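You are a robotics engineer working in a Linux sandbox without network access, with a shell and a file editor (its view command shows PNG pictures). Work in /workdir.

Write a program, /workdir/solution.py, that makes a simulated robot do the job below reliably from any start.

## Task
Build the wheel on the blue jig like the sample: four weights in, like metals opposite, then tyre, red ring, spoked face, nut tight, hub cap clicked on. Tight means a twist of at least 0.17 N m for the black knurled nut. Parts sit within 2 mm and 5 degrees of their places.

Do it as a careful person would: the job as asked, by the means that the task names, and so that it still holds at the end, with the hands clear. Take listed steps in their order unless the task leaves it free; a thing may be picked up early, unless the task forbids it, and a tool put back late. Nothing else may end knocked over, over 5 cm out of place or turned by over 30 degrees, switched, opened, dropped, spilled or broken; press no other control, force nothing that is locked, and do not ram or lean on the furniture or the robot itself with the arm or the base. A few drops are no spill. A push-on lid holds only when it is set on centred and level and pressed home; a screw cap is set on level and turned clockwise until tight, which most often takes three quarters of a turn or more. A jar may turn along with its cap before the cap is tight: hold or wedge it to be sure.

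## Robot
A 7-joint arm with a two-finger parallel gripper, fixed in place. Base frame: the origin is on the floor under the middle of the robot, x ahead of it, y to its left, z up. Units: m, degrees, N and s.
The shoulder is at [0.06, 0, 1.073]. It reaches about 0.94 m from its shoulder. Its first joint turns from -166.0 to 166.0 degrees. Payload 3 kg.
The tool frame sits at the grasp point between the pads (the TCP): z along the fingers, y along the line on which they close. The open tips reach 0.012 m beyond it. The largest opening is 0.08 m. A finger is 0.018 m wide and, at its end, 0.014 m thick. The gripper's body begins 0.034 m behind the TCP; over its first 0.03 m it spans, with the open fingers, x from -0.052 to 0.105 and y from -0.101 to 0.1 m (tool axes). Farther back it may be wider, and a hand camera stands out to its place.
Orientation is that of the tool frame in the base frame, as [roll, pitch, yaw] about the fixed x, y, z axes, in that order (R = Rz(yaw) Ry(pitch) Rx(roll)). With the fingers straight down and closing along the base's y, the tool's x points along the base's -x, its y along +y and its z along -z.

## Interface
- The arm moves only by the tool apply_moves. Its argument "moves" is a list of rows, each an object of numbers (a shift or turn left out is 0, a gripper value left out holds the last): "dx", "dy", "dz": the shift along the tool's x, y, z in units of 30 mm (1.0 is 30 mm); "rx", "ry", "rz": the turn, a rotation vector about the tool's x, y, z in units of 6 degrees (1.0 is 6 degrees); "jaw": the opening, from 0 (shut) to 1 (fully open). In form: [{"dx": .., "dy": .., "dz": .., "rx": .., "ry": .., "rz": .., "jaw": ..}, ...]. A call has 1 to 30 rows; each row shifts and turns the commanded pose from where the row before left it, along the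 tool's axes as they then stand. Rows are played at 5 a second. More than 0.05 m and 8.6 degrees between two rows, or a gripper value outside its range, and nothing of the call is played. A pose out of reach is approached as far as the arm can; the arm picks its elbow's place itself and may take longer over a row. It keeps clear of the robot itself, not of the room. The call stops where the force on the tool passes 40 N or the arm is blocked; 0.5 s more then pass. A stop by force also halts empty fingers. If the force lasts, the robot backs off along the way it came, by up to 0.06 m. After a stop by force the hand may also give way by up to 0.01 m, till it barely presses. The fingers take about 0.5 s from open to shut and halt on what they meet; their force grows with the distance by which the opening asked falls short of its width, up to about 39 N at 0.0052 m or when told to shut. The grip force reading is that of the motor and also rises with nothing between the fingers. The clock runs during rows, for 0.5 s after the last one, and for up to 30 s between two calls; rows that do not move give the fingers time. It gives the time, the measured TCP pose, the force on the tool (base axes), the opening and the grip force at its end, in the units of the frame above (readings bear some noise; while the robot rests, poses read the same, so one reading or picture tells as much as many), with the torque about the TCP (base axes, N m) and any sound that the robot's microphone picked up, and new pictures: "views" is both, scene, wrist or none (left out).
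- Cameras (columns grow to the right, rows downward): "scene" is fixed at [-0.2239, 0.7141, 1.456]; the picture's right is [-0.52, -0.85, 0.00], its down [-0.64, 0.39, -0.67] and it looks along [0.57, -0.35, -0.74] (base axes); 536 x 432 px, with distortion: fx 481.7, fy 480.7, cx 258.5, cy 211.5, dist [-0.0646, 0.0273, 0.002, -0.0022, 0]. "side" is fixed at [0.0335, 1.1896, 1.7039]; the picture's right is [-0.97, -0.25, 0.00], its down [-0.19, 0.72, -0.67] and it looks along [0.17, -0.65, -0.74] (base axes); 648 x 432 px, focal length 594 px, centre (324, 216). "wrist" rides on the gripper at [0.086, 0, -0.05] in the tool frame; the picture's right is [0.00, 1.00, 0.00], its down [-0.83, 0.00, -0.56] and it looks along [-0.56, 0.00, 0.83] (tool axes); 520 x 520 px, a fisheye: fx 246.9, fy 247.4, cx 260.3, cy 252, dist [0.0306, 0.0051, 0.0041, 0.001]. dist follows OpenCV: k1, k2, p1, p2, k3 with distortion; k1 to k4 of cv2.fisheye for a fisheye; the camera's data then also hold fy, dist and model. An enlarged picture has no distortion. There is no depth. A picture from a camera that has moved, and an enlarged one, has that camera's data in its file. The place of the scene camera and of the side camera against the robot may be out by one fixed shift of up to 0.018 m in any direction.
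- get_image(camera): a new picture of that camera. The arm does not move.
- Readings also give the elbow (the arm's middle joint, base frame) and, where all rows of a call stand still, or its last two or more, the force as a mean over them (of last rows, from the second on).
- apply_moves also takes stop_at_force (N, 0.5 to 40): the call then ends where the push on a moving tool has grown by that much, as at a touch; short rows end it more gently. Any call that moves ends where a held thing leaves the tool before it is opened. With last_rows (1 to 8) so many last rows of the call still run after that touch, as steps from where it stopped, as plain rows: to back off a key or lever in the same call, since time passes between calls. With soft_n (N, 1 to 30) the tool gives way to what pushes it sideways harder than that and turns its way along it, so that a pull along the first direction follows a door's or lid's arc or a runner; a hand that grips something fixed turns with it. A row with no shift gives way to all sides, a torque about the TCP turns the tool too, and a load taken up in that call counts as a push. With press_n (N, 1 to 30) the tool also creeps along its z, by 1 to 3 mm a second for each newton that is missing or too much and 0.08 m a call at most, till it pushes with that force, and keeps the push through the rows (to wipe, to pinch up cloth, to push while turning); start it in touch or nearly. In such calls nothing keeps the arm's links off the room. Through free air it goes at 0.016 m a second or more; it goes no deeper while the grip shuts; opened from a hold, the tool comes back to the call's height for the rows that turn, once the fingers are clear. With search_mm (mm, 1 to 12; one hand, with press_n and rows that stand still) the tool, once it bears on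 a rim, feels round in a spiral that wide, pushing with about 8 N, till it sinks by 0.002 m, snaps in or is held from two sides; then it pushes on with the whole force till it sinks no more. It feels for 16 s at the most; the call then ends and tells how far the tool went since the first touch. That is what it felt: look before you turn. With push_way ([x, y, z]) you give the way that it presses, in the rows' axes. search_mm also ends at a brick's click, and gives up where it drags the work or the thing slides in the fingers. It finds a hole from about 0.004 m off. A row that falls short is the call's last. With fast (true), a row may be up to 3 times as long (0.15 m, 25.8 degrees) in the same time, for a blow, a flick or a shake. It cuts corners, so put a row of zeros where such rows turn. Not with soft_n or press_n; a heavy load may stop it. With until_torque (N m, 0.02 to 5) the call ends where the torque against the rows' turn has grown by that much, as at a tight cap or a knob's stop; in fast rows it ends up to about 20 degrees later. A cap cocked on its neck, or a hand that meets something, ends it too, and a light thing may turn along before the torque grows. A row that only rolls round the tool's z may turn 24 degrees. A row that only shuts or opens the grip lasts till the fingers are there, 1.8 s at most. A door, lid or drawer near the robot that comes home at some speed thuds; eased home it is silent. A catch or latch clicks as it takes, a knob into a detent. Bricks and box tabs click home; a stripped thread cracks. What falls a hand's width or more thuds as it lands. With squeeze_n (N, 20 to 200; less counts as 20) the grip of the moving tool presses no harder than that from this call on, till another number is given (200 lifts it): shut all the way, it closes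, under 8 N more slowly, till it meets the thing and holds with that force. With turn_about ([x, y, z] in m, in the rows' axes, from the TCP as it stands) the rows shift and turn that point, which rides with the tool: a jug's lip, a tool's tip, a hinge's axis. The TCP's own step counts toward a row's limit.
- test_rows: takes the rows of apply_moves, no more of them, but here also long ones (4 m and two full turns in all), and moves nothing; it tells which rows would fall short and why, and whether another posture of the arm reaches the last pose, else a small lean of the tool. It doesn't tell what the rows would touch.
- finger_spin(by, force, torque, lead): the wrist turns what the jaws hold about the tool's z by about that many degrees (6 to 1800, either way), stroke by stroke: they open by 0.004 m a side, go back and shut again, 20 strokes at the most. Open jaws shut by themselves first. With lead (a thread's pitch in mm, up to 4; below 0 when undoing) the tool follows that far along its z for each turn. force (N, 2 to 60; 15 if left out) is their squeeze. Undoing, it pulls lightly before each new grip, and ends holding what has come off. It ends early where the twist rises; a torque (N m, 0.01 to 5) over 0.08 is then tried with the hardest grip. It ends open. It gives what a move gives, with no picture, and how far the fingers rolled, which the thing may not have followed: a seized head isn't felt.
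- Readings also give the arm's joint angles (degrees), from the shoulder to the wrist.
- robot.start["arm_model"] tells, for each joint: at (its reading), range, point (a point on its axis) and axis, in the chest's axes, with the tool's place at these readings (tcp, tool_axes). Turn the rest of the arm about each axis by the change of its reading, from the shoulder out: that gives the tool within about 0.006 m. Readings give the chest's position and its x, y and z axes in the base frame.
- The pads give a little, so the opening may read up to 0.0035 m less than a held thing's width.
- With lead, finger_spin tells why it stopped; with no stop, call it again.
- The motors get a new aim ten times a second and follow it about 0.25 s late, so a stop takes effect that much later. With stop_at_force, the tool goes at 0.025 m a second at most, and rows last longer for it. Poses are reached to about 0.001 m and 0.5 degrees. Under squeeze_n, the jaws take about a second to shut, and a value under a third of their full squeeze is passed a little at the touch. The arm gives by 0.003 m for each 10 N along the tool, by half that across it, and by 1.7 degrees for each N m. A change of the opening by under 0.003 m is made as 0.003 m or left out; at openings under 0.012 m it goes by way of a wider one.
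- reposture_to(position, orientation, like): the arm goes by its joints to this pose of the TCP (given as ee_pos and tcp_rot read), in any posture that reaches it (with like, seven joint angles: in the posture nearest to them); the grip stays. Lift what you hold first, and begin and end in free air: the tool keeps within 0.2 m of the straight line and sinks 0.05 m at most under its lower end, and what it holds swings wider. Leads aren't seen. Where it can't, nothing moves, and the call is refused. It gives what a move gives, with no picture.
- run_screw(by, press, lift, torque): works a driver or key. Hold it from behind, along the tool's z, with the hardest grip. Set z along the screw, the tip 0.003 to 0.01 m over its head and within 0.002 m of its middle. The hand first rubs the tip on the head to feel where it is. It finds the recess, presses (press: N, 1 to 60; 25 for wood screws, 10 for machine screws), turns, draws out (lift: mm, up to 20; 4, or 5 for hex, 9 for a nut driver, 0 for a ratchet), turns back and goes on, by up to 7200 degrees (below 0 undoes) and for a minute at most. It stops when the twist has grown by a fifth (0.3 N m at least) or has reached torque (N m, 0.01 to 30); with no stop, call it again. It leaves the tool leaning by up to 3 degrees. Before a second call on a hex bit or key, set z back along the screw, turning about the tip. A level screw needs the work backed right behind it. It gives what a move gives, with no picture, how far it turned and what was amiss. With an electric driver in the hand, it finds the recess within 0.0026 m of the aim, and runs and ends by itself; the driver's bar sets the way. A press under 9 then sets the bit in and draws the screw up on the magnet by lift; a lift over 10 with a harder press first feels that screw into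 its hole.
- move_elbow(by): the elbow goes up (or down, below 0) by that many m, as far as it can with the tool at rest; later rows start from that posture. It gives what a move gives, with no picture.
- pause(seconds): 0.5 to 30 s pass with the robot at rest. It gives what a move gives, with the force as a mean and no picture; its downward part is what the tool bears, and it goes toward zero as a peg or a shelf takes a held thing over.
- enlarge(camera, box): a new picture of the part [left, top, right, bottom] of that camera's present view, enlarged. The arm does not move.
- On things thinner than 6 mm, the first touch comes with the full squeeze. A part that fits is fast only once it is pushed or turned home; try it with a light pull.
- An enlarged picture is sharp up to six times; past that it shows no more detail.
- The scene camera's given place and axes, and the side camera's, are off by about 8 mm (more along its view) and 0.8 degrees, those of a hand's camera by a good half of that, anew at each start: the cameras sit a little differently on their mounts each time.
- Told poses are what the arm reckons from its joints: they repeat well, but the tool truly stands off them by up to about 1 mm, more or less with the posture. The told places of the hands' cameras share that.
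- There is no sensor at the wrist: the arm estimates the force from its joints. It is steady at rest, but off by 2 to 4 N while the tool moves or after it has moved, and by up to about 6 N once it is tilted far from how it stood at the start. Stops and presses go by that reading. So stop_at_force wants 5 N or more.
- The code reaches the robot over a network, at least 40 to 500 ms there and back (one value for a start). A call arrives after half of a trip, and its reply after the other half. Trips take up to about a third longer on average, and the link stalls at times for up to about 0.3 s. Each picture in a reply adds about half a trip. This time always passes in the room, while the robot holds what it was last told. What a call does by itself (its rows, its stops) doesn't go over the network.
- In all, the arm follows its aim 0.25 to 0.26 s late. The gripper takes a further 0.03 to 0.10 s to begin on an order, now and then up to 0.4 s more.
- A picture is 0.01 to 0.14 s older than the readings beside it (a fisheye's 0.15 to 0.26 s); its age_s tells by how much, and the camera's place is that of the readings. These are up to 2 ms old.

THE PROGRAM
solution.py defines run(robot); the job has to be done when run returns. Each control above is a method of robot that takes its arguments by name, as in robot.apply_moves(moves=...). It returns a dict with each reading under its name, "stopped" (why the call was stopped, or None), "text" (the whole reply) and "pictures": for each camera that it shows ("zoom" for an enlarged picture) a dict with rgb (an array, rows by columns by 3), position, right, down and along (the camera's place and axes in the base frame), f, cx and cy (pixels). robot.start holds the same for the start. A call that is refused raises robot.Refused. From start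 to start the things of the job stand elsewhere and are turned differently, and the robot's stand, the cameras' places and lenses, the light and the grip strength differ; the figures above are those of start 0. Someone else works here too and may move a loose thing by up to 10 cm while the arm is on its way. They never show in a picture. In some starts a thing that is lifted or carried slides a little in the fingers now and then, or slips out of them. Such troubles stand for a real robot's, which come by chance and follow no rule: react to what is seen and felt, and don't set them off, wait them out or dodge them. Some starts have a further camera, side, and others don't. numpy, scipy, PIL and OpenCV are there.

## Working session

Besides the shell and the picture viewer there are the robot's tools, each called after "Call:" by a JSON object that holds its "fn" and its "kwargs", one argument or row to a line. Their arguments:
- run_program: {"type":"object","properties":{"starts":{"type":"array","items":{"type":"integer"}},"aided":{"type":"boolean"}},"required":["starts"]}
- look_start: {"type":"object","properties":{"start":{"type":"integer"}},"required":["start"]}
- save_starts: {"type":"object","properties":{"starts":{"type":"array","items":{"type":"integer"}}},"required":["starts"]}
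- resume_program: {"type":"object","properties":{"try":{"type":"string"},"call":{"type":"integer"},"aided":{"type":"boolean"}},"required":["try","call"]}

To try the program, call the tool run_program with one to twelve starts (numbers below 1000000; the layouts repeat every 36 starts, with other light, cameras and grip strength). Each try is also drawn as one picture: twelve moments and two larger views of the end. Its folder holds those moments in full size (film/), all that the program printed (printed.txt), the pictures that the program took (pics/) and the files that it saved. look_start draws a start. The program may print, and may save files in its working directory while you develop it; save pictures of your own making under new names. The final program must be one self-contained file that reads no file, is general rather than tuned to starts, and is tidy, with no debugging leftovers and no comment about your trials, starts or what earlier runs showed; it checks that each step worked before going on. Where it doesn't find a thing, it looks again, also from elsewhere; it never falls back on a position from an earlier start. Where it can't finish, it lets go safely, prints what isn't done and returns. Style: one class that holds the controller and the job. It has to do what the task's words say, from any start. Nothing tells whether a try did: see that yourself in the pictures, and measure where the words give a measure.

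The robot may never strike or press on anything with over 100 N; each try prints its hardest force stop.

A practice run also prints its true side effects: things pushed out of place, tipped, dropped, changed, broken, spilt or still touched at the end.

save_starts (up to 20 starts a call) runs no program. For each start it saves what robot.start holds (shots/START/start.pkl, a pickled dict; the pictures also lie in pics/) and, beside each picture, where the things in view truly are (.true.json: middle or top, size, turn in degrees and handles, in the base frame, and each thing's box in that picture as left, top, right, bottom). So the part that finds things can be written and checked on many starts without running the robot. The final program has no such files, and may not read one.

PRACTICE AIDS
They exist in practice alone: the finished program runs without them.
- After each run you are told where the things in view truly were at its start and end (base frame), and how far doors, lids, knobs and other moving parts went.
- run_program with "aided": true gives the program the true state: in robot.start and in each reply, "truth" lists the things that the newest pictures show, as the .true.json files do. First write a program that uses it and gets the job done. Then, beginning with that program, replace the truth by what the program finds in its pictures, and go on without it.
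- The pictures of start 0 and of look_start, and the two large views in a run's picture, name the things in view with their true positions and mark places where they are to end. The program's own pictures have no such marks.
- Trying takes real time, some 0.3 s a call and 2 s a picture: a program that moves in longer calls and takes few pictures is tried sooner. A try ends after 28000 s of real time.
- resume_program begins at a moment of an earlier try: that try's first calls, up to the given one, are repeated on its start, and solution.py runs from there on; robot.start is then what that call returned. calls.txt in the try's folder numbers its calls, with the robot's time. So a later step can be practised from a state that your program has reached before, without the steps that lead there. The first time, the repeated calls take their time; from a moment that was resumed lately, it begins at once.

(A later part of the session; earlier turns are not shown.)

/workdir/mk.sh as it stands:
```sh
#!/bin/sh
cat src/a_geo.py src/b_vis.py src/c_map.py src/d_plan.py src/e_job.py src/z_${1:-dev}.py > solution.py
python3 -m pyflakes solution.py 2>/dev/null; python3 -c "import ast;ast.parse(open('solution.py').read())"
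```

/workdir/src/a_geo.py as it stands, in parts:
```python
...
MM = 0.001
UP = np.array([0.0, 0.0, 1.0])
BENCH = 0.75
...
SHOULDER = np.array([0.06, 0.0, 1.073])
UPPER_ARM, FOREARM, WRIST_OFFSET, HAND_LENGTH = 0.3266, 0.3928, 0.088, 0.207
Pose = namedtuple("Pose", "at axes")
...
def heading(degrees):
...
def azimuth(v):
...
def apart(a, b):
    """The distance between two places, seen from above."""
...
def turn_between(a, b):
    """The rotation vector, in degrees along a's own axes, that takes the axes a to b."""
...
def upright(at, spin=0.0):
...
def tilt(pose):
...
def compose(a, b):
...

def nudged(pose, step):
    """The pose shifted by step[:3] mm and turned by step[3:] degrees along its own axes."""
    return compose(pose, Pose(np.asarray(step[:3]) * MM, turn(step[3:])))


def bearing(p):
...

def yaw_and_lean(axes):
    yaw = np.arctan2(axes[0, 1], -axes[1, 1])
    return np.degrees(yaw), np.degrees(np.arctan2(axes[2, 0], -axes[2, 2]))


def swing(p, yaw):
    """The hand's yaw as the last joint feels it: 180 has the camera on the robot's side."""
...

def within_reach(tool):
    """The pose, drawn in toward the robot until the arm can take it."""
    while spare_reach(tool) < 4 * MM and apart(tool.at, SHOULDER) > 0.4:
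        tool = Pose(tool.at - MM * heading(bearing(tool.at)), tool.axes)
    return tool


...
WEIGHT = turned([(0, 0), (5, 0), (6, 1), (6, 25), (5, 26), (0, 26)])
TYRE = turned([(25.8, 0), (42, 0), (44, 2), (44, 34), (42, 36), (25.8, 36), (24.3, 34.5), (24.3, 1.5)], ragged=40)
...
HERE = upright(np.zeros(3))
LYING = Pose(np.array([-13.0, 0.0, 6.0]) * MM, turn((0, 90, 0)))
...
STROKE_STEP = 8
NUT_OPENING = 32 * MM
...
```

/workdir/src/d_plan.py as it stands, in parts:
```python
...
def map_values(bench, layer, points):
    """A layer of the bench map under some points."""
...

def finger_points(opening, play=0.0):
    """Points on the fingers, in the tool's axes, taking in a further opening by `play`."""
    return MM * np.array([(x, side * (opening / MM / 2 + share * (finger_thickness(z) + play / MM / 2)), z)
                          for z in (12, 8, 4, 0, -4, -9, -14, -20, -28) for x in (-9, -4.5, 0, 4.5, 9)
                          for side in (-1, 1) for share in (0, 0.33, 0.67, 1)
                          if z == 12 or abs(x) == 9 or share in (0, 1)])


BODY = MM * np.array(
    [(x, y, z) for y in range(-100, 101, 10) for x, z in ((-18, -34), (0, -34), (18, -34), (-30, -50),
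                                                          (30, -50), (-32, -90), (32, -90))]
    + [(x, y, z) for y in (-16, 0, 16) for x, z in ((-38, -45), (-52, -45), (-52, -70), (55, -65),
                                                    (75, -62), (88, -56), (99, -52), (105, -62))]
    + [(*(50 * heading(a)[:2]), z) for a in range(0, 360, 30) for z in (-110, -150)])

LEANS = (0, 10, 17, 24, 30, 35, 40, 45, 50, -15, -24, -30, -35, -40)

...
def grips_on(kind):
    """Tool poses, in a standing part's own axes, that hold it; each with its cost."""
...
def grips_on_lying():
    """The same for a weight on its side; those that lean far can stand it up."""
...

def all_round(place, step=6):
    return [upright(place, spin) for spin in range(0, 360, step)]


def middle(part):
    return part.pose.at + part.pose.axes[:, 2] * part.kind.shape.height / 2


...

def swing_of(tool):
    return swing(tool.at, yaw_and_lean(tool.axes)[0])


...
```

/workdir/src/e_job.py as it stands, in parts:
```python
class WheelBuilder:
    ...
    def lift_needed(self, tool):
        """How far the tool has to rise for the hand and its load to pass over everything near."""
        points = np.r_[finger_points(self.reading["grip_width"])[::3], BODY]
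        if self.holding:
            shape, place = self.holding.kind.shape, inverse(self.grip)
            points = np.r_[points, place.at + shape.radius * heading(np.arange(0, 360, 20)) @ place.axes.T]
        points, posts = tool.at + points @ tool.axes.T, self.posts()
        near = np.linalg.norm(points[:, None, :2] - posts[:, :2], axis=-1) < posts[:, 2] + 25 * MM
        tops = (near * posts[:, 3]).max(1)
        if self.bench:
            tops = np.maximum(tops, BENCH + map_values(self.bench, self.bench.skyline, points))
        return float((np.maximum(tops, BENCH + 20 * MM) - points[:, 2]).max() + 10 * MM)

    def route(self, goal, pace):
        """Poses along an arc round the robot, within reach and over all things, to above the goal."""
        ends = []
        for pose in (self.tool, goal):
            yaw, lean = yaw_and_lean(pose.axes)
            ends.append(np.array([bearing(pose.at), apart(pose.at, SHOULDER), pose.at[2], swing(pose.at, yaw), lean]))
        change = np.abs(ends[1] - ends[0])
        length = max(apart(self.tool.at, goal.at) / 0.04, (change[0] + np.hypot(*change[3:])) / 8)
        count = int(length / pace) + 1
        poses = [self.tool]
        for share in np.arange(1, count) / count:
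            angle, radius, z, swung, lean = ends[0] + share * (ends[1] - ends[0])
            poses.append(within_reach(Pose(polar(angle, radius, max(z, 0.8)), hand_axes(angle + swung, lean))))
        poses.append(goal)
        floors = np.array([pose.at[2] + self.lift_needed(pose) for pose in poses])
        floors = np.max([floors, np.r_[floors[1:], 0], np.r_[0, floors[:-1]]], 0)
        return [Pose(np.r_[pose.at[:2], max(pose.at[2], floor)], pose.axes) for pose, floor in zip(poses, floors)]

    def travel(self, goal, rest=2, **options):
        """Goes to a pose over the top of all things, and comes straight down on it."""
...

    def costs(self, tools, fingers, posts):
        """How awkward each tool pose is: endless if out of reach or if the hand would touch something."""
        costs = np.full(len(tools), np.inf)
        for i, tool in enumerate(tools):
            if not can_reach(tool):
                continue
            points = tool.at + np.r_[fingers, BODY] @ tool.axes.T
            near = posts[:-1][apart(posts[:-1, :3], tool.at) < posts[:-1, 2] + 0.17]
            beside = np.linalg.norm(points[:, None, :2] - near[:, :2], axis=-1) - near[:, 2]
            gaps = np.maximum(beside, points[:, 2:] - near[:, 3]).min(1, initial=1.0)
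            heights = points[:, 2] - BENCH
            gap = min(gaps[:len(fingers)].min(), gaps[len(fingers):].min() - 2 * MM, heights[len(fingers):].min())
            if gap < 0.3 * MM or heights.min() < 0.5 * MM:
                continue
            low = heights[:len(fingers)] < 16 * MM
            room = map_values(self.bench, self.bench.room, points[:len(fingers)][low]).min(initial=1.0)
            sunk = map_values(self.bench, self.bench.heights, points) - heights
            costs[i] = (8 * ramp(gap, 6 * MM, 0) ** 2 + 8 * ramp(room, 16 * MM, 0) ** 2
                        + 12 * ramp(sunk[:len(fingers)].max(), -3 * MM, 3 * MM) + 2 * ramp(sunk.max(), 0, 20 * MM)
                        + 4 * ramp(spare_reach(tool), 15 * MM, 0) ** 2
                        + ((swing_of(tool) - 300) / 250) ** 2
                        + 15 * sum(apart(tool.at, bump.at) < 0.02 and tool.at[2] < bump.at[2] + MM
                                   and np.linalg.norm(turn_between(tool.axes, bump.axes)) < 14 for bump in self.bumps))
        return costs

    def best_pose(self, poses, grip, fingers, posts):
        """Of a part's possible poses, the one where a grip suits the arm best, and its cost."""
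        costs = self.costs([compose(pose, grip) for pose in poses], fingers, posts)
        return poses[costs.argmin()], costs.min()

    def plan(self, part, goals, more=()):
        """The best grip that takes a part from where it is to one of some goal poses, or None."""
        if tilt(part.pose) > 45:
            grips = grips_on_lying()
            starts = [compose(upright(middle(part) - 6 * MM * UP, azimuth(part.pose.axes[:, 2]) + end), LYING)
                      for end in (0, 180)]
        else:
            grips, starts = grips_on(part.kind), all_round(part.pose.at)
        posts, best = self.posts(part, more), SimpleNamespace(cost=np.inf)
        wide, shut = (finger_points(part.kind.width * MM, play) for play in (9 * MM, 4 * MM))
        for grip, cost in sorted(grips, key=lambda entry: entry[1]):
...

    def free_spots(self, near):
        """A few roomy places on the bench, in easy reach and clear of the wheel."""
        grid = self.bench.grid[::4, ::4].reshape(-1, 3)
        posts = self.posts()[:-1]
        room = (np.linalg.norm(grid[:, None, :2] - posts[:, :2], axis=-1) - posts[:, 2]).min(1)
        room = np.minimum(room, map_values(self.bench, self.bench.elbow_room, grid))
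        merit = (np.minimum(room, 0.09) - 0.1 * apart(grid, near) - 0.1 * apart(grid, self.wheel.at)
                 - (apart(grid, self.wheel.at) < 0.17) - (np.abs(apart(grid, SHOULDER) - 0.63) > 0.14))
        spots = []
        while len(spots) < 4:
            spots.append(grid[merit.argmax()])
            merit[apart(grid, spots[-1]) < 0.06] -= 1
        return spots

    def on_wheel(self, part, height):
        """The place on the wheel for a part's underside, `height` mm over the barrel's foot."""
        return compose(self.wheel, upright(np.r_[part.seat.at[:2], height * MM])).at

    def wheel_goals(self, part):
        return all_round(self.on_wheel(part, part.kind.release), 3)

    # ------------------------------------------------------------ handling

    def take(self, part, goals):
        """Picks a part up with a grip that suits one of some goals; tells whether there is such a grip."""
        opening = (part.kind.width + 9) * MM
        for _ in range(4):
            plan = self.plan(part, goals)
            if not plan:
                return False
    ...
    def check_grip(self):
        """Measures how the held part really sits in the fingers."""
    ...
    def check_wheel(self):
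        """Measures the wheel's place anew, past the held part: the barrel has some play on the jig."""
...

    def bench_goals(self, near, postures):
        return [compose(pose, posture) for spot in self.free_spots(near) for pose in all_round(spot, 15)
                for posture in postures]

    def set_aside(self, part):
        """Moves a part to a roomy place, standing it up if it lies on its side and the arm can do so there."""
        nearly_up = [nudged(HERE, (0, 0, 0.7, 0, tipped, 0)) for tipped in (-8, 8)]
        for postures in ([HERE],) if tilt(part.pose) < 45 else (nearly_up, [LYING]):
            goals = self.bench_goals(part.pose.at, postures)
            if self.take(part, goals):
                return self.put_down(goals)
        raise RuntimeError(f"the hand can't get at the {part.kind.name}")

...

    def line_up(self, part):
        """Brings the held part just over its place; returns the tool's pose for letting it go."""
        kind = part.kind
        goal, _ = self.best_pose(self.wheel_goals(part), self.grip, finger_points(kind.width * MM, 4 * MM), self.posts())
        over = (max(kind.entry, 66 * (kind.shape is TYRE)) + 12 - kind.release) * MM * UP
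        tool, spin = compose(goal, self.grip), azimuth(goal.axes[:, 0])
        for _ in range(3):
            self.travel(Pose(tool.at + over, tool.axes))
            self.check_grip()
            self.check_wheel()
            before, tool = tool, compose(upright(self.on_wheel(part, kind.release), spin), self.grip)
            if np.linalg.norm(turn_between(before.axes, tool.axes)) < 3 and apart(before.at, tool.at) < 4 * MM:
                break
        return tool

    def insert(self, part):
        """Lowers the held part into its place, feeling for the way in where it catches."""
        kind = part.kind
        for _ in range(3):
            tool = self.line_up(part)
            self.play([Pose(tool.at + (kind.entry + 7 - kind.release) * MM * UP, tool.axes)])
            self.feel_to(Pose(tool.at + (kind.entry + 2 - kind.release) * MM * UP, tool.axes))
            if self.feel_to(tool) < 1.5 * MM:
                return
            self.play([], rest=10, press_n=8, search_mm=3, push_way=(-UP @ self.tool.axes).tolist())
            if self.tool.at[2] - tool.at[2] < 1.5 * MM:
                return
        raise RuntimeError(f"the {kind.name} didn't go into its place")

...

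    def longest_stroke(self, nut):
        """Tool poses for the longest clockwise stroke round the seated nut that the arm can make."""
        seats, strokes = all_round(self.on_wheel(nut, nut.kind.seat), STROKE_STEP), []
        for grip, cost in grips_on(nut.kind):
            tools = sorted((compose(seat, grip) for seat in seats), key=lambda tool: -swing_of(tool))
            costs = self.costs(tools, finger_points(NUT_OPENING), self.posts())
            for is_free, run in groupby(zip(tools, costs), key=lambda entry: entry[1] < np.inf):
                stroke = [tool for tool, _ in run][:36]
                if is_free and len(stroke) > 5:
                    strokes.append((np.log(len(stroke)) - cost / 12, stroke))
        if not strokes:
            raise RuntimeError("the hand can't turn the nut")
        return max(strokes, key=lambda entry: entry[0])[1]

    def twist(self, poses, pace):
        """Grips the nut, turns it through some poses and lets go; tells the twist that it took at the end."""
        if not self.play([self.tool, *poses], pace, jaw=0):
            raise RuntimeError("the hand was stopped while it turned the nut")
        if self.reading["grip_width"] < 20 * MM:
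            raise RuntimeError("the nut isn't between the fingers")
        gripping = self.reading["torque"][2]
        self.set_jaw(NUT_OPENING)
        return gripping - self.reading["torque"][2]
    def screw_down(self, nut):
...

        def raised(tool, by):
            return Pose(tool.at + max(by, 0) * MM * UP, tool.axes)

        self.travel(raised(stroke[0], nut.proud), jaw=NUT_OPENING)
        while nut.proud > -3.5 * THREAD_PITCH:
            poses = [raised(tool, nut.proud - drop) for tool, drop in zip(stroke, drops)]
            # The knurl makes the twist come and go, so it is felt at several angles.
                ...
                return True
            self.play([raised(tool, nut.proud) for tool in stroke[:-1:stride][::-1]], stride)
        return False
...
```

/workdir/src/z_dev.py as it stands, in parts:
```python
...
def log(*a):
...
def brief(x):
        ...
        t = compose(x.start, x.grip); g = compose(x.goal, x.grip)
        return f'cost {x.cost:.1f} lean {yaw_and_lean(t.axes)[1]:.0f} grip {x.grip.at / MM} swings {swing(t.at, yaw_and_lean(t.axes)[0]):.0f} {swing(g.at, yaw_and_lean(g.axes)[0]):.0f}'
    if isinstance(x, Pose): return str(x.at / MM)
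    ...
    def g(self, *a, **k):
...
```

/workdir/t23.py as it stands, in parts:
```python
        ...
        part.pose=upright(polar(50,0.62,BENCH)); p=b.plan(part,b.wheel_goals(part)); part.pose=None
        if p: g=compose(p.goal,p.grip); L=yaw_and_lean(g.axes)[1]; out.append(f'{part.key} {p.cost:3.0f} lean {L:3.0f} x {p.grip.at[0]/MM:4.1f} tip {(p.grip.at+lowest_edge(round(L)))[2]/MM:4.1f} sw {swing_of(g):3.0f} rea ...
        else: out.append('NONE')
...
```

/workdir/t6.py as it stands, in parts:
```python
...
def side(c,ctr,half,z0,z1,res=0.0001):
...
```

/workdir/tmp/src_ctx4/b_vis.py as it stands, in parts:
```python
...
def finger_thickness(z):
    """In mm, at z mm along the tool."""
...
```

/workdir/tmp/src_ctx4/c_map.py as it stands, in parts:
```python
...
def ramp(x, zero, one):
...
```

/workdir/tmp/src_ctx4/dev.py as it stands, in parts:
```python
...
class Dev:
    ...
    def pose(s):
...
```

```bash
cd /workdir && python3 - <<'E'
def sub(path, old, new):
    s=open(path).read(); assert s.count(old)==1, (path, old, s.count(old)); open(path,'w').write(s.replace(old,new))
def between(path, a, b, new):
    s=open(path).read(); i=s.index(a); j=s.index(b,i) if b else len(s); open(path,'w').write(s[:i]+new+s[j:])
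G,P,J='src/a_geo.py','src/d_plan.py','src/e_job.py'
between(G,'def yaw_and_lean','def swing','''def yaw_and_lean(axes):
    yaw = np.arctan2(axes[..., 0, 1], -axes[..., 1, 1])
    return np.degrees(yaw), np.degrees(np.arctan2(axes[..., 2, 0], -axes[..., 2, 2]))


''')
between(G,'def swing','def within_reach','''def swing(tool):
    """The hand's yaw as the last joint feels it: 180 has the camera on the robot's side."""
    return (yaw_and_lean(tool.axes)[0] - bearing(tool.at) - 46.0) % 360.0 + 46.0


def spare_reach(tool):
    """How much farther the arm could stretch with the tool at this pose."""
    fingers = tool.axes[..., 2]
    flange = tool.at - HAND_LENGTH * fingers - SHOULDER
    across = np.linalg.norm(np.cross(flange, fingers), axis=-1)
    return UPPER_ARM + FOREARM - np.hypot(across - WRIST_OFFSET, (flange * fingers).sum(-1))


''')
sub(G,'''def nudged(pose, step):''','''def stacked(poses):
    """Many poses as one Pose of arrays."""
    return Pose(*map(np.array, zip(*poses)))


def pick(poses, index):
    return Pose(poses.at[index], poses.axes[index])


def lifted(pose, by):
    return Pose(pose.at + by * UP, pose.axes)


def nudged(pose, step):''')
between(P,'def finger_points','BODY =','''def finger_points(opening, play=0.0):
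    """Points on the fingers, in the tool's axes, taking in a further opening by `play`."""
    outline = list(product((-9, 9), np.linspace(0, 1, 6))) + list(product((-4.5, 0, 4.5), (0, 1)))
    rings = [(x, share, z) for z in (*range(12, -14, -2), -17, -22, -28) for x, share in outline]
    x, share, z = np.transpose(rings + list(product((-4.5, 0, 4.5), (0.33, 0.67), (12,))))
    y = opening / MM / 2 + share * (finger_thickness(z) + play / MM / 2)
    return MM * np.r_[np.c_[x, y, z], np.c_[x, -y, z]]


''')
between(P,'def all_round','def middle','''def all_round(places, step=6, postures=(HERE,)):
    """The poses of a part in some postures at some places, turned all the way round in steps."""
    return stacked(compose(upright(place, spin), posture)
                   for place, spin, posture in product(np.atleast_2d(places), range(0, 360, step), postures))


''')
between(P,'def swing_of',None,'''def clearance(points, posts):
    """For each row of points: how far it stays from all posts, as far as that is under a centimetre."""
    gaps = np.full(len(points), 0.01)
    low, high = points.min((0, 1)) - 0.01, points.max((0, 1)) + 0.01
    for x, y, radius, top in posts:
        if top > low[2] and low[0] - radius < x < high[0] + radius and low[1] - radius < y < high[1] + radius:
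            beside = np.hypot(points[..., 0] - x, points[..., 1] - y) - radius
            gaps = np.minimum(gaps, np.maximum(beside, points[..., 2] - top).min(1))
    return gaps


def can_reach(tools):
    fingers = tools.axes[..., 2]
    outward = np.degrees(np.arctan2((fingers * heading(bearing(tools.at))).sum(-1), -fingers[..., 2]))
    return ((spare_reach(tools) > 0) & (np.abs(swing(tools) - 225) < 153)
            & (outward < np.minimum(46, 80 * apart(tools.at, SHOULDER) - 12)))
''')
sub(P,'LEANS = (0, 10, 17, 24, 30, 35, 40, 45, 50, -15, -24, -30, -35, -40)','LEANS = (0, 10, 17, 24, 28, 32, 36, 40, -15, -24, -30, -35, -40)\nBLOCKED = 1000.0')
sub(J,'swing(pose.at, yaw), lean]))','swing(pose), lean]))')
sub(J,'''            yaw, lean = yaw_and_lean(pose.axes)
''','''            _, lean = yaw_and_lean(pose.axes)
''')
sub(J,'finger_points(self.reading["grip_width"])[::3]','finger_points(self.reading["grip_width"])[::5]')
between(J,'    def costs(','    def free_spots','''    def costs(self, tools, fingers, posts):
        """How awkward each tool pose is: endless if out of reach, over BLOCKED if the hand would touch something."""
        costs, reached = np.full(len(tools.at), np.inf), can_reach(tools)
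        if not reached.any():
            return costs
        tools = pick(tools, reached)
        tips, body = (tools.at[:, None] + points @ tools.axes.transpose(0, 2, 1) for points in (fingers, BODY))
        gap = np.minimum(clearance(tips, posts[:-1]), clearance(body, posts) - 2 * MM)
        lack = np.max([0.4 * MM - gap, BENCH + 0.5 * MM - tips[..., 2].min(1), MM - spare_reach(tools) / 2.5], 0)
        tips = tips[:, ::3]
        room = np.where(tips[..., 2] < BENCH + 16 * MM, map_values(self.bench, self.bench.room, tips), 1).min(1)
        tips_sunk, body_sunk = ((BENCH + map_values(self.bench, self.bench.heights, points) - points[..., 2]).max(1)
                                for points in (tips, body))
        bumped = sum((apart(tools.at, bump.at) < 0.02) & (tools.at[:, 2] < bump.at[2] + MM)
                     & ((tools.axes * bump.axes).sum((1, 2)) > 2.94) for bump in self.bumps)
        costs[reached] = (8 * ramp(gap, 6 * MM, 0) ** 2 + 8 * ramp(room, 16 * MM, 0) ** 2 + 15 * bumped
                          + 12 * ramp(tips_sunk, -3 * MM, 3 * MM) + 4 * ramp(body_sunk, -3 * MM, 20 * MM)
                          + 4 * ramp(spare_reach(tools), 15 * MM, 0) ** 2 + ((swing(tools) - 300) / 250) ** 2
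                          + BLOCKED * (lack > 0) * (1 + lack / MM))
        return costs

    def best_pose(self, poses, grip, fingers, posts, like=None):
        """Of a part's possible poses, the one where a grip suits the arm best, and its cost.

        A tipped part costs extra, and so does a hand that is turned away from the axes `like`.
        """
        tools, upness = compose(poses, grip), poses.axes[:, 2, 2]
        costs = self.costs(tools, fingers, posts) + 50 * np.abs(upness) * np.sqrt(np.abs(1 - upness ** 2))
        if like is not None:
            costs += 20 * np.linalg.norm(tools.axes - like, axis=(1, 2))
        return pick(poses, costs.argmin()), costs.min()

    def plan(self, part, goals, more=()):
        """The best grip that takes a part from where it is to one of some goal poses, or None."""
        if tilt(part.pose) > 45:
            grips = grips_on_lying()
            starts = stacked(compose(upright(middle(part) - 6 * MM * UP, azimuth(part.pose.axes[:, 2]) + end), LYING)
                             for end in (0, 180))
        else:
            grips, starts = grips_on(part.kind), all_round(part.pose.at)
        posts, best = self.posts(part, more), SimpleNamespace(cost=BLOCKED)
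        wide, shut = (finger_points(part.kind.width * MM, play) for play in (9 * MM, 4 * MM))
        for grip, cost in sorted(grips, key=lambda entry: entry[1]):
            if cost < best.cost:
                start, taking = self.best_pose(starts, grip, wide, posts)
                if cost + taking < best.cost:
                    goal, leaving = self.best_pose(goals, grip, shut, posts)
                    if cost + taking + leaving < best.cost:
                        best = SimpleNamespace(cost=cost + taking + leaving, grip=grip, start=start, goal=goal)
        return best if best.cost < BLOCKED else None

''')
between(J,'    def wheel_goals','    # ------------------------------------------------------------ handling','''    def wheel_goals(self, part):
        """The poses in which a part may be let go on the wheel; at arm's length a weight may go in tipped."""
        postures = [HERE]
        if part.kind.shape is WEIGHT and apart(self.wheel.at, SHOULDER) > 0.83:
            postures += [nudged(HERE, (0, 0, 2.5, *7 * heading(way))) for way in range(0, 360, 45)]
        return all_round(self.on_wheel(part, part.kind.release), 3, postures)

''')
between(J,'    def bench_goals','    def set_aside','''    def bench_goals(self, near, postures):
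        return all_round(self.free_spots(near), 15, postures)

''')
between(J,'    def line_up','    def insert','''    def line_up(self, part):
        """Brings the held part just over its place; returns the tool's pose for letting it go."""
        kind, tool = part.kind, None
        over = (max(kind.entry, 66 * (kind.shape is TYRE)) + 12 - kind.release) * MM
        fingers = finger_points(kind.width * MM, 4 * MM)
        for _ in range(5):
            goal, cost = self.best_pose(self.wheel_goals(part), self.grip, fingers, self.posts(), tool and tool.axes)
            if cost > 2.6 * BLOCKED:
                break
            before, tool = tool, compose(goal, self.grip)
            if before and np.linalg.norm(turn_between(before.axes, tool.axes)) < 4 and apart(before.at, tool.at) < 4 * MM:
                return tool
            self.travel(lifted(tool, over))
            self.check_grip()
            self.check_wheel()
        raise RuntimeError(f"the {kind.name} sits badly in the fingers")

''')
between(J,'    def longest_stroke','    def twist','''    def longest_stroke(self, nut):
        """Tool poses for the longest clockwise stroke round the seated nut that the arm can make."""
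        seats, strokes = all_round(self.on_wheel(nut, nut.kind.seat), STROKE_STEP), []
        for grip, cost in grips_on(nut.kind):
            tools = compose(seats, grip)
            free = self.costs(tools, finger_points(NUT_OPENING), self.posts()) < BLOCKED
            for is_free, run in groupby(np.argsort(-swing(tools)), key=free.item):
                stroke = [pick(tools, index) for index in run][:36]
                if is_free and len(stroke) > 5:
                    strokes.append((np.log(len(stroke)) - cost / 12, stroke))
        if not strokes:
            raise RuntimeError("the hand can't turn the nut")
        return max(strokes, key=lambda entry: entry[0])[1]

''')
s=open(J).read()
s=s.replace('''
        def raised(tool, by):
            return Pose(tool.at + max(by, 0) * MM * UP, tool.axes)

''','').replace('raised(stroke[0], nut.proud)','lifted(stroke[0], max(nut.proud, 0) * MM)').replace('raised(tool, nut.proud - drop)','lifted(tool, max(nut.proud - drop, 0) * MM)').replace('raised(tool, nut.proud)','lifted(tool, max(nut.proud, 0) * MM)')
import re
s=re.sub(r'Pose\((tool|grasp|goal|self\.tool)\.at \+ ([^,]*?) \* UP, \1\.axes\)', r'lifted(\1, \2)', s)
s=re.sub(r'Pose\((tool|grasp|goal|self\.tool)\.at - ([^,]*?) \* UP, \1\.axes\)', r'lifted(\1, -\2)', s)
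open(J,'w').write(s)
for f in ('src/z_dev.py','t22.py','t23.py'):
    s=open(f).read().replace('swing(t.at, yaw_and_lean(t.axes)[0])','swing(t)').replace('swing(g.at, yaw_and_lean(g.axes)[0])','swing(g)').replace('swing_of','swing')
    s=s.replace("{swing(g):.0f}'\n","{swing(g):.0f} tipped {tilt(x.goal):.0f}'\n")
    s=s.replace("L=yaw_and_lean(g.axes)[1]","L=yaw_and_lean(p.grip.axes)[1]").replace("sw {swing(g):3.0f}')","sw {swing(g):3.0f} t{tilt(p.goal):.0f}')")
    open(f,'w').write(s)
E
grep -n 'lifted\|Pose(' src/e_job.py | head -50; sh mk.sh; python3 t22.py
```

```text
9:        self.camera_on_tool = compose(inverse(self.tool), Pose(*view_of(self.lens)[1:]))
23:        return Pose(np.array(self.reading["ee_pos"]), axes)
57:        self.play([lifted(self.tool, by)])
100:            poses.append(within_reach(Pose(polar(angle, radius, max(z, 0.8)), hand_axes(angle + swung, lean))))
104:        return [Pose(np.r_[pose.at[:2], max(pose.at[2], floor)], pose.axes) for pose, floor in zip(poses, floors)]
140:        goal = within_reach(Pose(place - axes @ np.array([aside, 0, away]), axes))
141:        self.travel(within_reach(Pose(goal.at + max(self.lift_needed(goal), 0) * UP, axes)), **options)
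148:                self.travel(Pose(polar(angle, radius, 0.99), hand_axes(angle, 15)), jaw=0.08, views="wrist")
322:            self.travel(lifted(grasp, 45 * MM), jaw=opening)
330:        grasp = Pose(grasp.at + shift, grasp.axes)
331:        self.play([lifted(grasp, 35 * MM)])
336:        start, part.pose = Pose(plan.start.at + shift, plan.start.axes), None
372:            self.travel(lifted(tool, 20 * MM))
375:        self.feel_to(lifted(tool, -1 * MM), force=5)
430:            self.travel(lifted(tool, over))
440:            self.play([lifted(tool, (kind.entry + 7 - kind.release) * MM)])
441:            self.feel_to(lifted(tool, (kind.entry + 2 - kind.release) * MM))
454:            grip = Pose(-lowest_edge(lean), hand_axes(0, lean))
458:        self.travel(lifted(tool, 22 * MM), rest=0, jaw=opening * MM)
459:        self.feel_to(lifted(tool, -(5 + 0.4 * force) * MM), force)
492:        self.travel(lifted(stroke[0], max(nut.proud, 0) * MM), jaw=NUT_OPENING)
494:            poses = [lifted(tool, max(nut.proud - drop, 0) * MM) for tool, drop in zip(stroke, drops)]
501:            self.play([lifted(tool, max(nut.proud, 0) * MM) for tool in stroke[:-1:stride][::-1]], stride)
518:        return compose(Pose(np.linalg.solve(lines, feet), pose.axes), inverse(top))
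527:                self.feel_to(lifted(self.tool, -14 * MM), 25)
0.868 29
   brass  16 lean -35 x  0.0 tip 16.0 sw 208 t0 | brass   9 lean  10 x -4.5 tip 16.0 sw 378 t7 | steel  12 lean  17 x -2.5 tip 16.0 sw 331 t7 | steel  21 lean  28 x  4.5 tip 16.0 sw 327 t7
   tyre  11 lean  17 x  0.0 tip 25.0 sw 328 t0 | ring  10 lean  24 x  0.0 tip  3.0 sw 359 t0 | face  10 lean  24 x  0.0 tip  3.0 sw 359 t0 | nut   6 lean  24 x  0.0 tip  2.2 sw 359 t0 | stroke 11 lean -30 218 138 | cap   6 lean  24 x  0.0 tip  3.0 sw 359 t0 8.7
0.868 34
   brass  18 lean -35 x  0.0 tip 16.0 sw 211 t0 | brass  10 lean  10 x -4.5 tip 16.0 sw 378 t7 | steel  12 lean  17 x -4.5 tip 16.0 sw 316 t7 | steel  21 lean  28 x  4.5 tip 16.0 sw 330 t7
   tyre  11 lean  17 x  0.0 tip 25.0 sw 328 t0 | ring  10 lean  24 x  0.0 tip  3.0 sw 359 t0 | face  10 lean  24 x  0.0 tip  3.0 sw 359 t0 | nut   6 lean  24 x  0.0 tip  2.2 sw 359 t0 | stroke 11 lean -30 218 138 | cap   6 lean  24 x  0.0 tip  3.0 sw 359 t0 8.6
0.861 26
   brass  14 lean -30 x  0.0 tip 16.0 sw 206 t0 | brass   8 lean -15 x  4.5 tip 16.0 sw 207 t0 | steel  12 lean  17 x -4.5 tip 16.0 sw 307 t7 | steel  17 lean  24 x  4.5 tip 16.0 sw 324 t7
   tyre   9 lean  17 x  0.0 tip 25.0 sw 328 t0 | ring  10 lean  24 x  0.0 tip  3.0 sw 347 t0 | face  10 lean  24 x  0.0 tip  3.0 sw 344 t0 | nut   6 lean  24 x  0.0 tip  2.2 sw 341 t0 | stroke 10 lean -24 218 146 | cap   6 lean  24 x  0.0 tip  3.0 sw 338 t0 9.0
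0.84 23
   brass   8 lean  24 x  4.5 tip 16.0 sw 376 t0 | brass   4 lean  10 x -4.5 tip 16.0 sw 378 t0 | steel   9 lean  10 x -4.5 tip 16.0 sw 292 t7 | steel  11 lean  17 x  4.5 tip 16.0 sw 312 t7
   tyre   8 lean  17 x  0.0 tip 25.0 sw 300 t0 | ring   8 lean  17 x  0.0 tip  3.0 sw 335 t0 | face   8 lean  17 x  0.0 tip  3.0 sw 335 t0 | nut   4 lean  17 x  0.0 tip  2.2 sw 332 t0 | stroke 15 lean -24 234 122 | cap   3 lean  17 x  0.0 tip  3.0 sw 332 t0 8.0
0.84 30
   brass   9 lean -24 x -2.5 tip 16.0 sw 208 t0 | brass   5 lean  10 x -4.5 tip 16.0 sw 378 t0 | steel   9 lean  17 x -4.5 tip 16.0 sw 304 t0 | steel  11 lean  17 x  4.5 tip 16.0 sw 318 t7
   tyre   8 lean  17 x  0.0 tip 25.0 sw 300 t0 | ring   8 lean  17 x  0.0 tip  3.0 sw 335 t0 | face   8 lean  17 x  0.0 tip  3.0 sw 335 t0 | nut   4 lean  17 x  0.0 tip  2.2 sw 332 t0 | stroke 15 lean -24 234 122 | cap   3 lean  17 x  0.0 tip  3.0 sw 332 t0 8.3
0.82 25
   brass   4 lean  17 x  4.5 tip 16.0 sw 376 t0 | brass   3 lean   0 x  4.5 tip 16.0 sw 204 t0 | steel   5 lean  10 x -4.5 tip 16.0 sw 295 t0 | steel   6 lean  17 x  4.5 tip 16.0 sw 306 t0
   tyre   8 lean  17 x  0.0 tip 25.0 sw 300 t0 | ring   6 lean  10 x  0.0 tip  3.0 sw 329 t0 | face   6 lean  10 x  0.0 tip  3.0 sw 329 t0 | nut   2 lean  10 x  0.0 tip  2.2 sw 326 t0 | stroke 18 lean -15 250 114 | cap   3 lean  10 x  0.0 tip  3.0 sw 326 t0 1.5
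0.8 25
   brass   2 lean  10 x  4.5 tip 16.0 sw 376 t0 | brass   1 lean   0 x  2.5 tip 16.0 sw 207 t0 | steel   1 lean   0 x -4.5 tip 16.0 sw 295 t0 | steel   2 lean  10 x  2.5 tip 16.0 sw 297 t0
   tyre   8 lean  17 x  0.0 tip 25.0 sw 300 t0 | ring   6 lean  10 x  0.0 tip  3.0 sw 299 t0 | face   6 lean  10 x  0.0 tip  3.0 sw 299 t0 | nut   2 lean  10 x  0.0 tip  2.2 sw 299 t0 | stroke 36 lean 0 370 90 | cap   3 lean  10 x  0.0 tip  3.0 sw 299 t0 0.9
0.7 28
   brass   1 lean   0 x -2.5 tip 16.0 sw 208 t0 | brass   1 lean   0 x  2.5 tip 16.0 sw 210 t0 | steel   1 lean   0 x -4.5 tip 16.0 sw 298 t0 | steel   1 lean   0 x  4.5 tip 16.0 sw 300 t0
   tyre   8 lean  17 x  0.0 tip 25.0 sw 300 t0 | ring   6 lean   0 x  0.0 tip  3.0 sw 299 t0 | face   5 lean   0 x  0.0 tip  3.0 sw 299 t0 | nut   2 lean   0 x  0.0 tip  2.2 sw 299 t0 | stroke 36 lean 0 370 90 | cap   2 lean   0 x  0.0 tip  3.0 sw 299 t0 1.3
```

Call:
{"fn": "run_program", "kwargs": {
  "starts": [63,62,69,41]
}}

```text
start 63: the program ran to its end; ended at 625 s after 351 calls; force stops 0; side effects: none; picture: runs/021_start63/film.png
truly, at the start (base frame, m): brass wheel weight middle [0.312, 0.684, 0.763], turned 133.0 degrees; brass wheel weight middle [0.346, 0.623, 0.763], turned -21.0 degrees; steel wheel weight middle [0.381, 0.709, 0.763], turned 151.0 degrees; steel wheel weight middle [0.458, 0.758, 0.767], turned 0.0 degrees; knobbly crawler tyre middle [0.421, 0.629, 0.768], turned 5.0 degrees; red bead ring middle [0.273, 0.574, 0.754], turned -64.0 degrees; spoked wheel face middle [0.288, 0.749, 0.754], turned 60.0 degrees; black knurled nut middle [0.235, 0.68, 0.757], turned -94.0 degrees; yellow hub cap middle [0.374, 0.542, 0.755], turned -100.0 degrees
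truly, at the end (base frame, m): brass wheel weight middle [0.529, 0.72, 0.794], turned 138.0 degrees; brass wheel weight middle [0.561, 0.72, 0.794], turned 7.0 degrees; steel wheel weight middle [0.545, 0.704, 0.794], turned -151.0 degrees; steel wheel weight middle [0.545, 0.735, 0.794], turned -110.0 degrees; knobbly crawler tyre middle [0.549, 0.716, 0.805], turned 23.0 degrees; red bead ring middle [0.273, 0.574, 0.754], turned -64.0 degrees; spoked wheel face middle [0.288, 0.749, 0.754], turned 60.0 degrees; black knurled nut middle [0.235, 0.68, 0.757], turned -94.0 degrees; yellow hub cap middle [0.374, 0.542, 0.755], turned -100.0 degrees; brake knob middle [-0.074, 0.866, 0.909], turned to -0.0 degrees (shut -120.0, open 120.0); steering rate knob middle [-0.093, 0.878, 0.919], turned to -0.0 degrees (shut -120.0, open 120.0); throttle rate knob middle [-0.083, 0.894, 0.919], turned to -0.0 degrees (shut -120.0, open 120.0); steering trim knob middle [-0.112, 0.889, 0.929], turned to -0.0 degrees (shut -120.0, open 120.0); throttle trim knob middle [-0.103, 0.906, 0.929], turned to -0.0 degrees (shut -120.0, open 120.0); bind button middle [-0.145, 0.895, 0.899], slid to -0.0 (shut 0.0, open 0.002); transmitter middle [-0.12, 0.905, 0.846], turned -31.0 degrees
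truly, parts that move: steering wheel turns from 0 (shut) to 35 (open) degrees: -0 at the start, -0 to -0 on the way, -0 at the end; brake knob turns from -120 (shut) to 120 (open) degrees: -0 at the start, -0 to -0 on the way, -0 at the end; throttle rate knob turns from -120 (shut) to 120 (open) degrees: -0 at the start, -0 to -0 on the way, -0 at the end; steering rate knob turns from -120 (shut) to 120 (open) degrees: -0 at the start, -0 to -0 on the way, -0 at the end; throttle trim knob turns from -120 (shut) to 120 (open) degrees: -0 at the start, -0 to -0 on the way, -0 at the end; steering trim knob turns from -120 (shut) to 120 (open) degrees: -0 at the start, -0 to -0 on the way, -0 at the end; parts scale tare button slides from 0 (shut) to 2 (open) mm: -0 at the start, -0 to -0 on the way, -0 at the end; card flap turns from -15 (shut) to 120 (open) degrees: -0 at the start, -0 to -0 on the way, -0 at the end
Trying again: the tyre slipped out of the fingers
Trying again: the tyre isn't on the wheel
Trying again: the tyre wasn't found
Trying again: the tyre wasn't found
Trying again: the tyre wasn't found
Giving up: the tyre wasn't found
Not done: tyre, red ring, spoked face, nut, hub cap

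start 62: the program ran to its end; ended at 594 s after 361 calls; force stops 0; side effects: none; picture: runs/021_start62/film.png
truly, at the start (base frame, m): brass wheel weight middle [0.176, 0.633, 0.763], turned -76.0 degrees; brass wheel weight middle [0.308, 0.839, 0.763], turned -169.0 degrees; steel wheel weight middle [0.23, 0.684, 0.763], turned 44.0 degrees; steel wheel weight middle [0.275, 0.629, 0.763], turned -176.0 degrees; knobbly crawler tyre middle [0.308, 0.711, 0.768], turned 177.0 degrees; red bead ring middle [0.168, 0.777, 0.754], turned -108.0 degrees; spoked wheel face middle [0.332, 0.606, 0.754], turned 138.0 degrees; black knurled nut middle [0.065, 0.73, 0.757], turned 141.0 degrees; yellow hub cap middle [0.209, 0.644, 0.755], turned 7.0 degrees
truly, at the end (base frame, m): brass wheel weight middle [0.461, 0.769, 0.794], turned -67.0 degrees; brass wheel weight middle [0.429, 0.771, 0.794], turned 108.0 degrees; steel wheel weight middle [0.446, 0.786, 0.794], turned 97.0 degrees; steel wheel weight middle [0.443, 0.754, 0.794], turned -111.0 degrees; knobbly crawler tyre middle [0.445, 0.77, 0.794], turned -170.0 degrees; red bead ring middle [0.444, 0.77, 0.812], turned -77.0 degrees; spoked wheel face middle [0.445, 0.77, 0.816], turned 172.0 degrees; black knurled nut middle [0.445, 0.77, 0.827], turned 80.0 degrees; yellow hub cap middle [0.445, 0.77, 0.836], turned 34.0 degrees; grey rim barrel middle [0.445, 0.77, 0.799], turned -4.0 degrees; wooden weight block middle [0.307, 0.808, 0.756], turned 0.0 degrees; sample sign middle [0.61, 0.725, 0.763], turned 0.0 degrees; finished sample wheel middle [0.61, 0.82, 0.788], turned 0.0 degrees; steel parts dish middle [0.33, 0.935, 0.771], turned 0.0 degrees; parts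 scale tare button middle [0.605, 0.934, 0.769], slid to -0.0 (shut 0.0, open 0.002); parts scale middle [0.55, 1.02, 0.759], turned 0.0 degrees
truly, parts that move: brake knob turns from -120 (shut) to 120 (open) degrees: -0 at the start, -0 to -0 on the way, -0 at the end; steering rate knob turns from -120 (shut) to 120 (open) degrees: -0 at the start, -0 to -0 on the way, -0 at the end; throttle rate knob turns from -120 (shut) to 120 (open) degrees: -0 at the start, -0 to -0 on the way, -0 at the end; parts scale tare button slides from 0 (shut) to 2 (open) mm: -0 at the start, -0 to -0 on the way, -0 at the end
The wheel is built.

start 69: the program ran to its end; ended at 128 s after 89 calls; force stops 0; side effects: none; picture: runs/021_start69/film.png
truly, at the start (base frame, m): brass wheel weight middle [0.324, 0.597, 0.763], turned 53.0 degrees; brass wheel weight middle [0.323, 0.682, 0.763], turned -128.0 degrees; steel wheel weight middle [0.273, 0.664, 0.763], turned -25.0 degrees; steel wheel weight middle [0.429, 0.686, 0.763], turned -45.0 degrees; knobbly crawler tyre middle [0.438, 0.544, 0.768], turned 1.0 degrees; red bead ring middle [0.259, 0.485, 0.754], turned -112.0 degrees; spoked wheel face middle [0.266, 0.609, 0.754], turned 173.0 degrees; black knurled nut middle [0.559, 0.727, 0.757], turned -89.0 degrees; yellow hub cap middle [0.357, 0.519, 0.755], turned -81.0 degrees
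truly, at the end (base frame, m): brass wheel weight middle [0.324, 0.597, 0.763], turned 53.0 degrees; brass wheel weight middle [0.323, 0.682, 0.763], turned -128.0 degrees; steel wheel weight middle [0.273, 0.664, 0.763], turned -25.0 degrees; steel wheel weight middle [0.429, 0.686, 0.763], turned -45.0 degrees; knobbly crawler tyre middle [0.438, 0.544, 0.768], turned 1.0 degrees; red bead ring middle [0.259, 0.485, 0.754], turned -112.0 degrees; spoked wheel face middle [0.266, 0.609, 0.754], turned 173.0 degrees; black knurled nut middle [0.559, 0.727, 0.757], turned -89.0 degrees; yellow hub cap middle [0.357, 0.519, 0.755], turned -81.0 degrees; grey rim barrel middle [0.545, 0.62, 0.799], turned 0.0 degrees; steel parts dish middle [0.43, 0.784, 0.771], turned 2.0 degrees; finished sample wheel middle [0.71, 0.67, 0.788], turned 0.0 degrees; parts scale tare button middle [0.705, 0.784, 0.769], slid to -0.0 (shut 0.0, open 0.002); parts scale middle [0.65, 0.87, 0.759], turned 0.0 degrees; wooden weight block middle [0.407, 0.658, 0.756], turned 0.0 degrees; sample sign middle [0.71, 0.575, 0.763], turned 0.0 degrees
truly, parts that move: brake knob turns from -120 (shut) to 120 (open) degrees: -0 at the start, -0 to -0 on the way, -0 at the end; steering rate knob turns from -120 (shut) to 120 (open) degrees: -0 at the start, -0 to -0 on the way, -0 at the end; top amber parts case right latch turns from 0 (shut) to 90 (open) degrees: -0 at the start, -0 to -0 on the way, -0 at the end; middle amber parts case right latch turns from 0 (shut) to 90 (open) degrees: -0 at the start, -0 to -0 on the way, -0 at the end; parts scale tare button slides from 0 (shut) to 2 (open) mm: -0 at the start, -0 to -0 on the way, -0 at the end; card flap turns from -15 (shut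) to 120 (open) degrees: -0 at the start, -0 to -0 on the way, -0 at the end
Trying again: the hand met something beside the nut
Trying again: the hand met something beside the nut
Trying again: the hand met something beside the nut
Trying again: the hand met something beside the nut
Trying again: the hand met something beside the nut
Giving up: the hand met something beside the nut
Not done: brass weight, brass weight, steel weight, steel weight, tyre, red ring, spoked face, nut, hub cap

start 41: the program ran to its end; ended at 241 s after 173 calls; force stops 0; side effects: none; picture: runs/021_start41/film.png
truly, at the start (base frame, m): brass wheel weight middle [0.133, 0.659, 0.763], turned -107.0 degrees; brass wheel weight middle [0.147, 0.6, 0.763], turned 162.0 degrees; steel wheel weight middle [0.305, 0.602, 0.763], turned -27.0 degrees; steel wheel weight middle [0.206, 0.605, 0.763], turned 177.0 degrees; knobbly crawler tyre middle [0.26, 0.688, 0.768], turned -3.0 degrees; red bead ring middle [0.039, 0.628, 0.754], turned -93.0 degrees; spoked wheel face middle [0.129, 0.713, 0.754], turned -179.0 degrees; black knurled nut middle [0.147, 0.784, 0.757], turned -44.0 degrees; yellow hub cap middle [0.44, 0.686, 0.755], turned 101.0 degrees
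truly, at the end (base frame, m): brass wheel weight middle [0.411, 0.77, 0.794], turned -95.0 degrees; brass wheel weight middle [0.379, 0.77, 0.794], turned 141.0 degrees; steel wheel weight middle [0.4, 0.704, 0.756], turned 22.0 degrees; steel wheel weight middle [0.395, 0.786, 0.794], turned -116.0 degrees; knobbly crawler tyre middle [0.316, 0.698, 0.768], turned 13.0 degrees; red bead ring middle [0.039, 0.628, 0.754], turned -93.0 degrees; spoked wheel face middle [0.129, 0.713, 0.754], turned -179.0 degrees; black knurled nut middle [0.147, 0.784, 0.757], turned -44.0 degrees; yellow hub cap middle [0.44, 0.686, 0.755], turned 101.0 degrees; grey rim barrel middle [0.395, 0.77, 0.799], turned 0.0 degrees; wooden weight block middle [0.257, 0.808, 0.756], turned 0.0 degrees; sample sign middle [0.56, 0.725, 0.763], turned 0.0 degrees; finished sample wheel middle [0.56, 0.82, 0.788], turned 0.0 degrees; steel parts dish middle [0.28, 0.935, 0.771], turned 0.0 degrees; parts scale tare button middle [0.555, 0.934, 0.769], slid to -0.0 (shut 0.0, open 0.002); fresh cell middle [0.098, 0.9, 0.759], turned 0.0 degrees
truly, parts that move: brake knob turns from -120 (shut) to 120 (open) degrees: -0 at the start, -0 to -0 on the way, -0 at the end; steering rate knob turns from -120 (shut) to 120 (open) degrees: -0 at the start, -0 to -0 on the way, -0 at the end; parts scale tare button slides from 0 (shut) to 2 (open) mm: -0 at the start, -0 to -0 on the way, -0 at the end; steering wheel turns from 0 (shut) to 35 (open) degrees: -0 at the start, -0 to -0 on the way, -0 at the end; throttle rate knob turns from -120 (shut) to 120 (open) degrees: -0 at the start, -0 to -0 on the way, -0 at the end; steering trim knob turns from -120 (shut) to 120 (open) degrees: -0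 at the start, -0 to -0 on the way, -0 at the end; bind button slides from 0 (shut) to 2 (open) mm: -0 at the start, -0 to -0 on the way, -0 at the end; transmitter power switch slides from 0 (shut) to 5 (open) mm: 0 at the start, 0 to 0 on the way, 0 at the end
Trying again: the hand met something beside the steel weight
Trying again: the steel weight isn't on the wheel
Trying again: the hand can't get at the steel weight
Trying again: the hand can't get at the steel weight
Trying again: the hand can't get at the steel weight
Giving up: the hand can't get at the steel weight
Not done: steel weight, tyre, red ring, spoked face, nut, hub cap
```

```bash
cd /workdir; for s in 63 41; do echo == $s; grep -v '      fit' runs/021_start$s/log.txt | cut -c1-170 | sed -n '10,90p'; done
```

```text
== 63
wheel [544.6 718.8 765.3] 0.867 0
   plan steel [[544.6 734.8 787.8]
 [544.6 734.8 790.3]
 [544.6 734.8 790.3]
 ...
 [544.6 734.8 790.3]
 [544.6 734.8 790.3]
 [544.6 734.8 790.3]]  -> None
91s c47 > set_aside steel
91s c47 > take steel [[143.5 730.2 750. ]
 [143.5 730.2 750. ]
 [143.5 730.2 750. ]
 [143.5 730.2 750. ]
 [143.5 730.2 750. ]
 [143.5 730.2 750. ]
 [143.5 730.2 750. ]
 [143.5 730.2 750. ]
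 [143.5 730.2 750. ]
 [143.5 730.2 750. ]
 [143.5 730.2 750. ]
 [143.5 730.2 750. ]
 [143.5 730.2 750. ]
 [143.5 730.2 750. ]
 [143.5 730.2 750. ]
 [143.5 730.2 750. ]
 [143.5 730.2 750. ]
 [143.5 730.2 750. ]
 [143.5 730.2 750. ]
 [143.5 730.2 750. ]
 [143.5 730.2 750. ]
 [143.5 730.2 750. ]
 [143.5 730.2 750. ]
 [143.5 730.2 750. ]
 [155.5 610.2 750. ]
 [155.5 610.2 750. ]
 [155.5 610.2 750. ]
 [155.5 610.2 750. ]
 [155.5 610.2 750. ]
 [155.5 610.2 750. ]
 [155.5 610.2 750. ]
 [155.5 610.2 750. ]
 [155.5 610.2 750. ]
 [155.5 610.2 750. ]
 [155.5 610.2 750. ]
 [155.5 610.2 750. ]
 [155.5 610.2 750. ]
 [155.5 610.2 750. ]
 [155.5 610.2 750. ]
 [155.5 610.2 750. ]
 [155.5 610.2 750. ]
 [155.5 610.2 750. ]
 [155.5 610.2 750. ]
 [155.5 610.2 750. ]
 [155.5 610.2 750. ]
 [155.5 610.2 750. ]
 [155.5 610.2 750. ]
 [155.5 610.2 750. ]
 [131.5 670.2 750. ]
 [131.5 670.2 750. ]
 [131.5 670.2 750. ]
 [131.5 670.2 750. ]
 [131.5 670.2 750. ]
 [131.5 670.2 750. ]
 [131.5 670.2 750. ]
 [131.5 670.2 750. ]
 [131.5 670.2 750. ]
 [131.5 670.2 750. ]
 [131.5 670.2 750. ]
 [131.5 670.2 750. ]
 [131.5 670.2 750. ]
 [131.5 670.2 750. ]
 [131.5 670.2 750. ]
 [131.5 670.2 750. ]
 [131.5 670.2 750. ]
 [131.5 670.2 750. ]
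 [131.5 670.2 750. ]
 [131.5 670.2 750. ]
 [131.5 670.2 750. ]
 [131.5 670.2 750. ]
 [131.5 670.2 750. ]
 [131.5 670.2 750. ]
== 41
wheel [395.9 770.2 765.9] 0.84 0
   plan tyre [[395.9 770.2 785.9]
 [395.9 770.2 785.9]
 [395.9 770.2 785.9]
 [395.9 770.2 785.9]
 [395.9 770.2 785.9]
 [395.9 770.2 785.9]
 [395.9 770.2 785.9]
 [395.9 770.2 785.9]
 [395.9 770.2 785.9]
 [395.9 770.2 785.9]
 [395.9 770.2 785.9]
 [395.9 770.2 785.9]
 [395.9 770.2 785.9]
 [395.9 770.2 785.9]
 [395.9 770.2 785.9]
 [395.9 770.2 785.9]
 [395.9 770.2 785.9]
 [395.9 770.2 785.9]
 [395.9 770.2 785.9]
 [395.9 770.2 785.9]
 [395.9 770.2 785.9]
 [395.9 770.2 785.9]
 [395.9 770.2 785.9]
 [395.9 770.2 785.9]
 [395.9 770.2 785.9]
 [395.9 770.2 785.9]
 [395.9 770.2 785.9]
 [395.9 770.2 785.9]
 [395.9 770.2 785.9]
 [395.9 770.2 785.9]
 [395.9 770.2 785.9]
 [395.9 770.2 785.9]
 [395.9 770.2 785.9]
 [395.9 770.2 785.9]
 [395.9 770.2 785.9]
 [395.9 770.2 785.9]
 [395.9 770.2 785.9]
 [395.9 770.2 785.9]
 [395.9 770.2 785.9]
 [395.9 770.2 785.9]
 [395.9 770.2 785.9]
 [395.9 770.2 785.9]
 [395.9 770.2 785.9]
 [395.9 770.2 785.9]
 [395.9 770.2 785.9]
 [395.9 770.2 785.9]
 [395.9 770.2 785.9]
 [395.9 770.2 785.9]
 [395.9 770.2 785.9]
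 [395.9 770.2 785.9]
 [395.9 770.2 785.9]
 [395.9 770.2 785.9]
 [395.9 770.2 785.9]
 [395.9 770.2 785.9]
 [395.9 770.2 785.9]
 [395.9 770.2 785.9]
 [395.9 770.2 785.9]
 [395.9 770.2 785.9]
 [395.9 770.2 785.9]
 [395.9 770.2 785.9]
 [395.9 770.2 785.9]
 [395.9 770.2 785.9]
 [395.9 770.2 785.9]
 [395.9 770.2 785.9]
 [395.9 770.2 785.9]
 [395.9 770.2 785.9]
 [395.9 770.2 785.9]
 [395.9 770.2 785.9]
 [395.9 770.2 785.9]
 [395.9 770.2 785.9]
 [395.9 770.2 785.9]
 [395.9 770.2 785.9]
 [395.9 770.2 785.9]
 [395.9 770.2 785.9]
 [395.9 770.2 785.9]
 [395.9 770.2 785.9]
 [395.9 770.2 785.9]
 [395.9 770.2 785.9]
 [395.9 770.2 785.9]
 [395.9 770.2 785.9]
```

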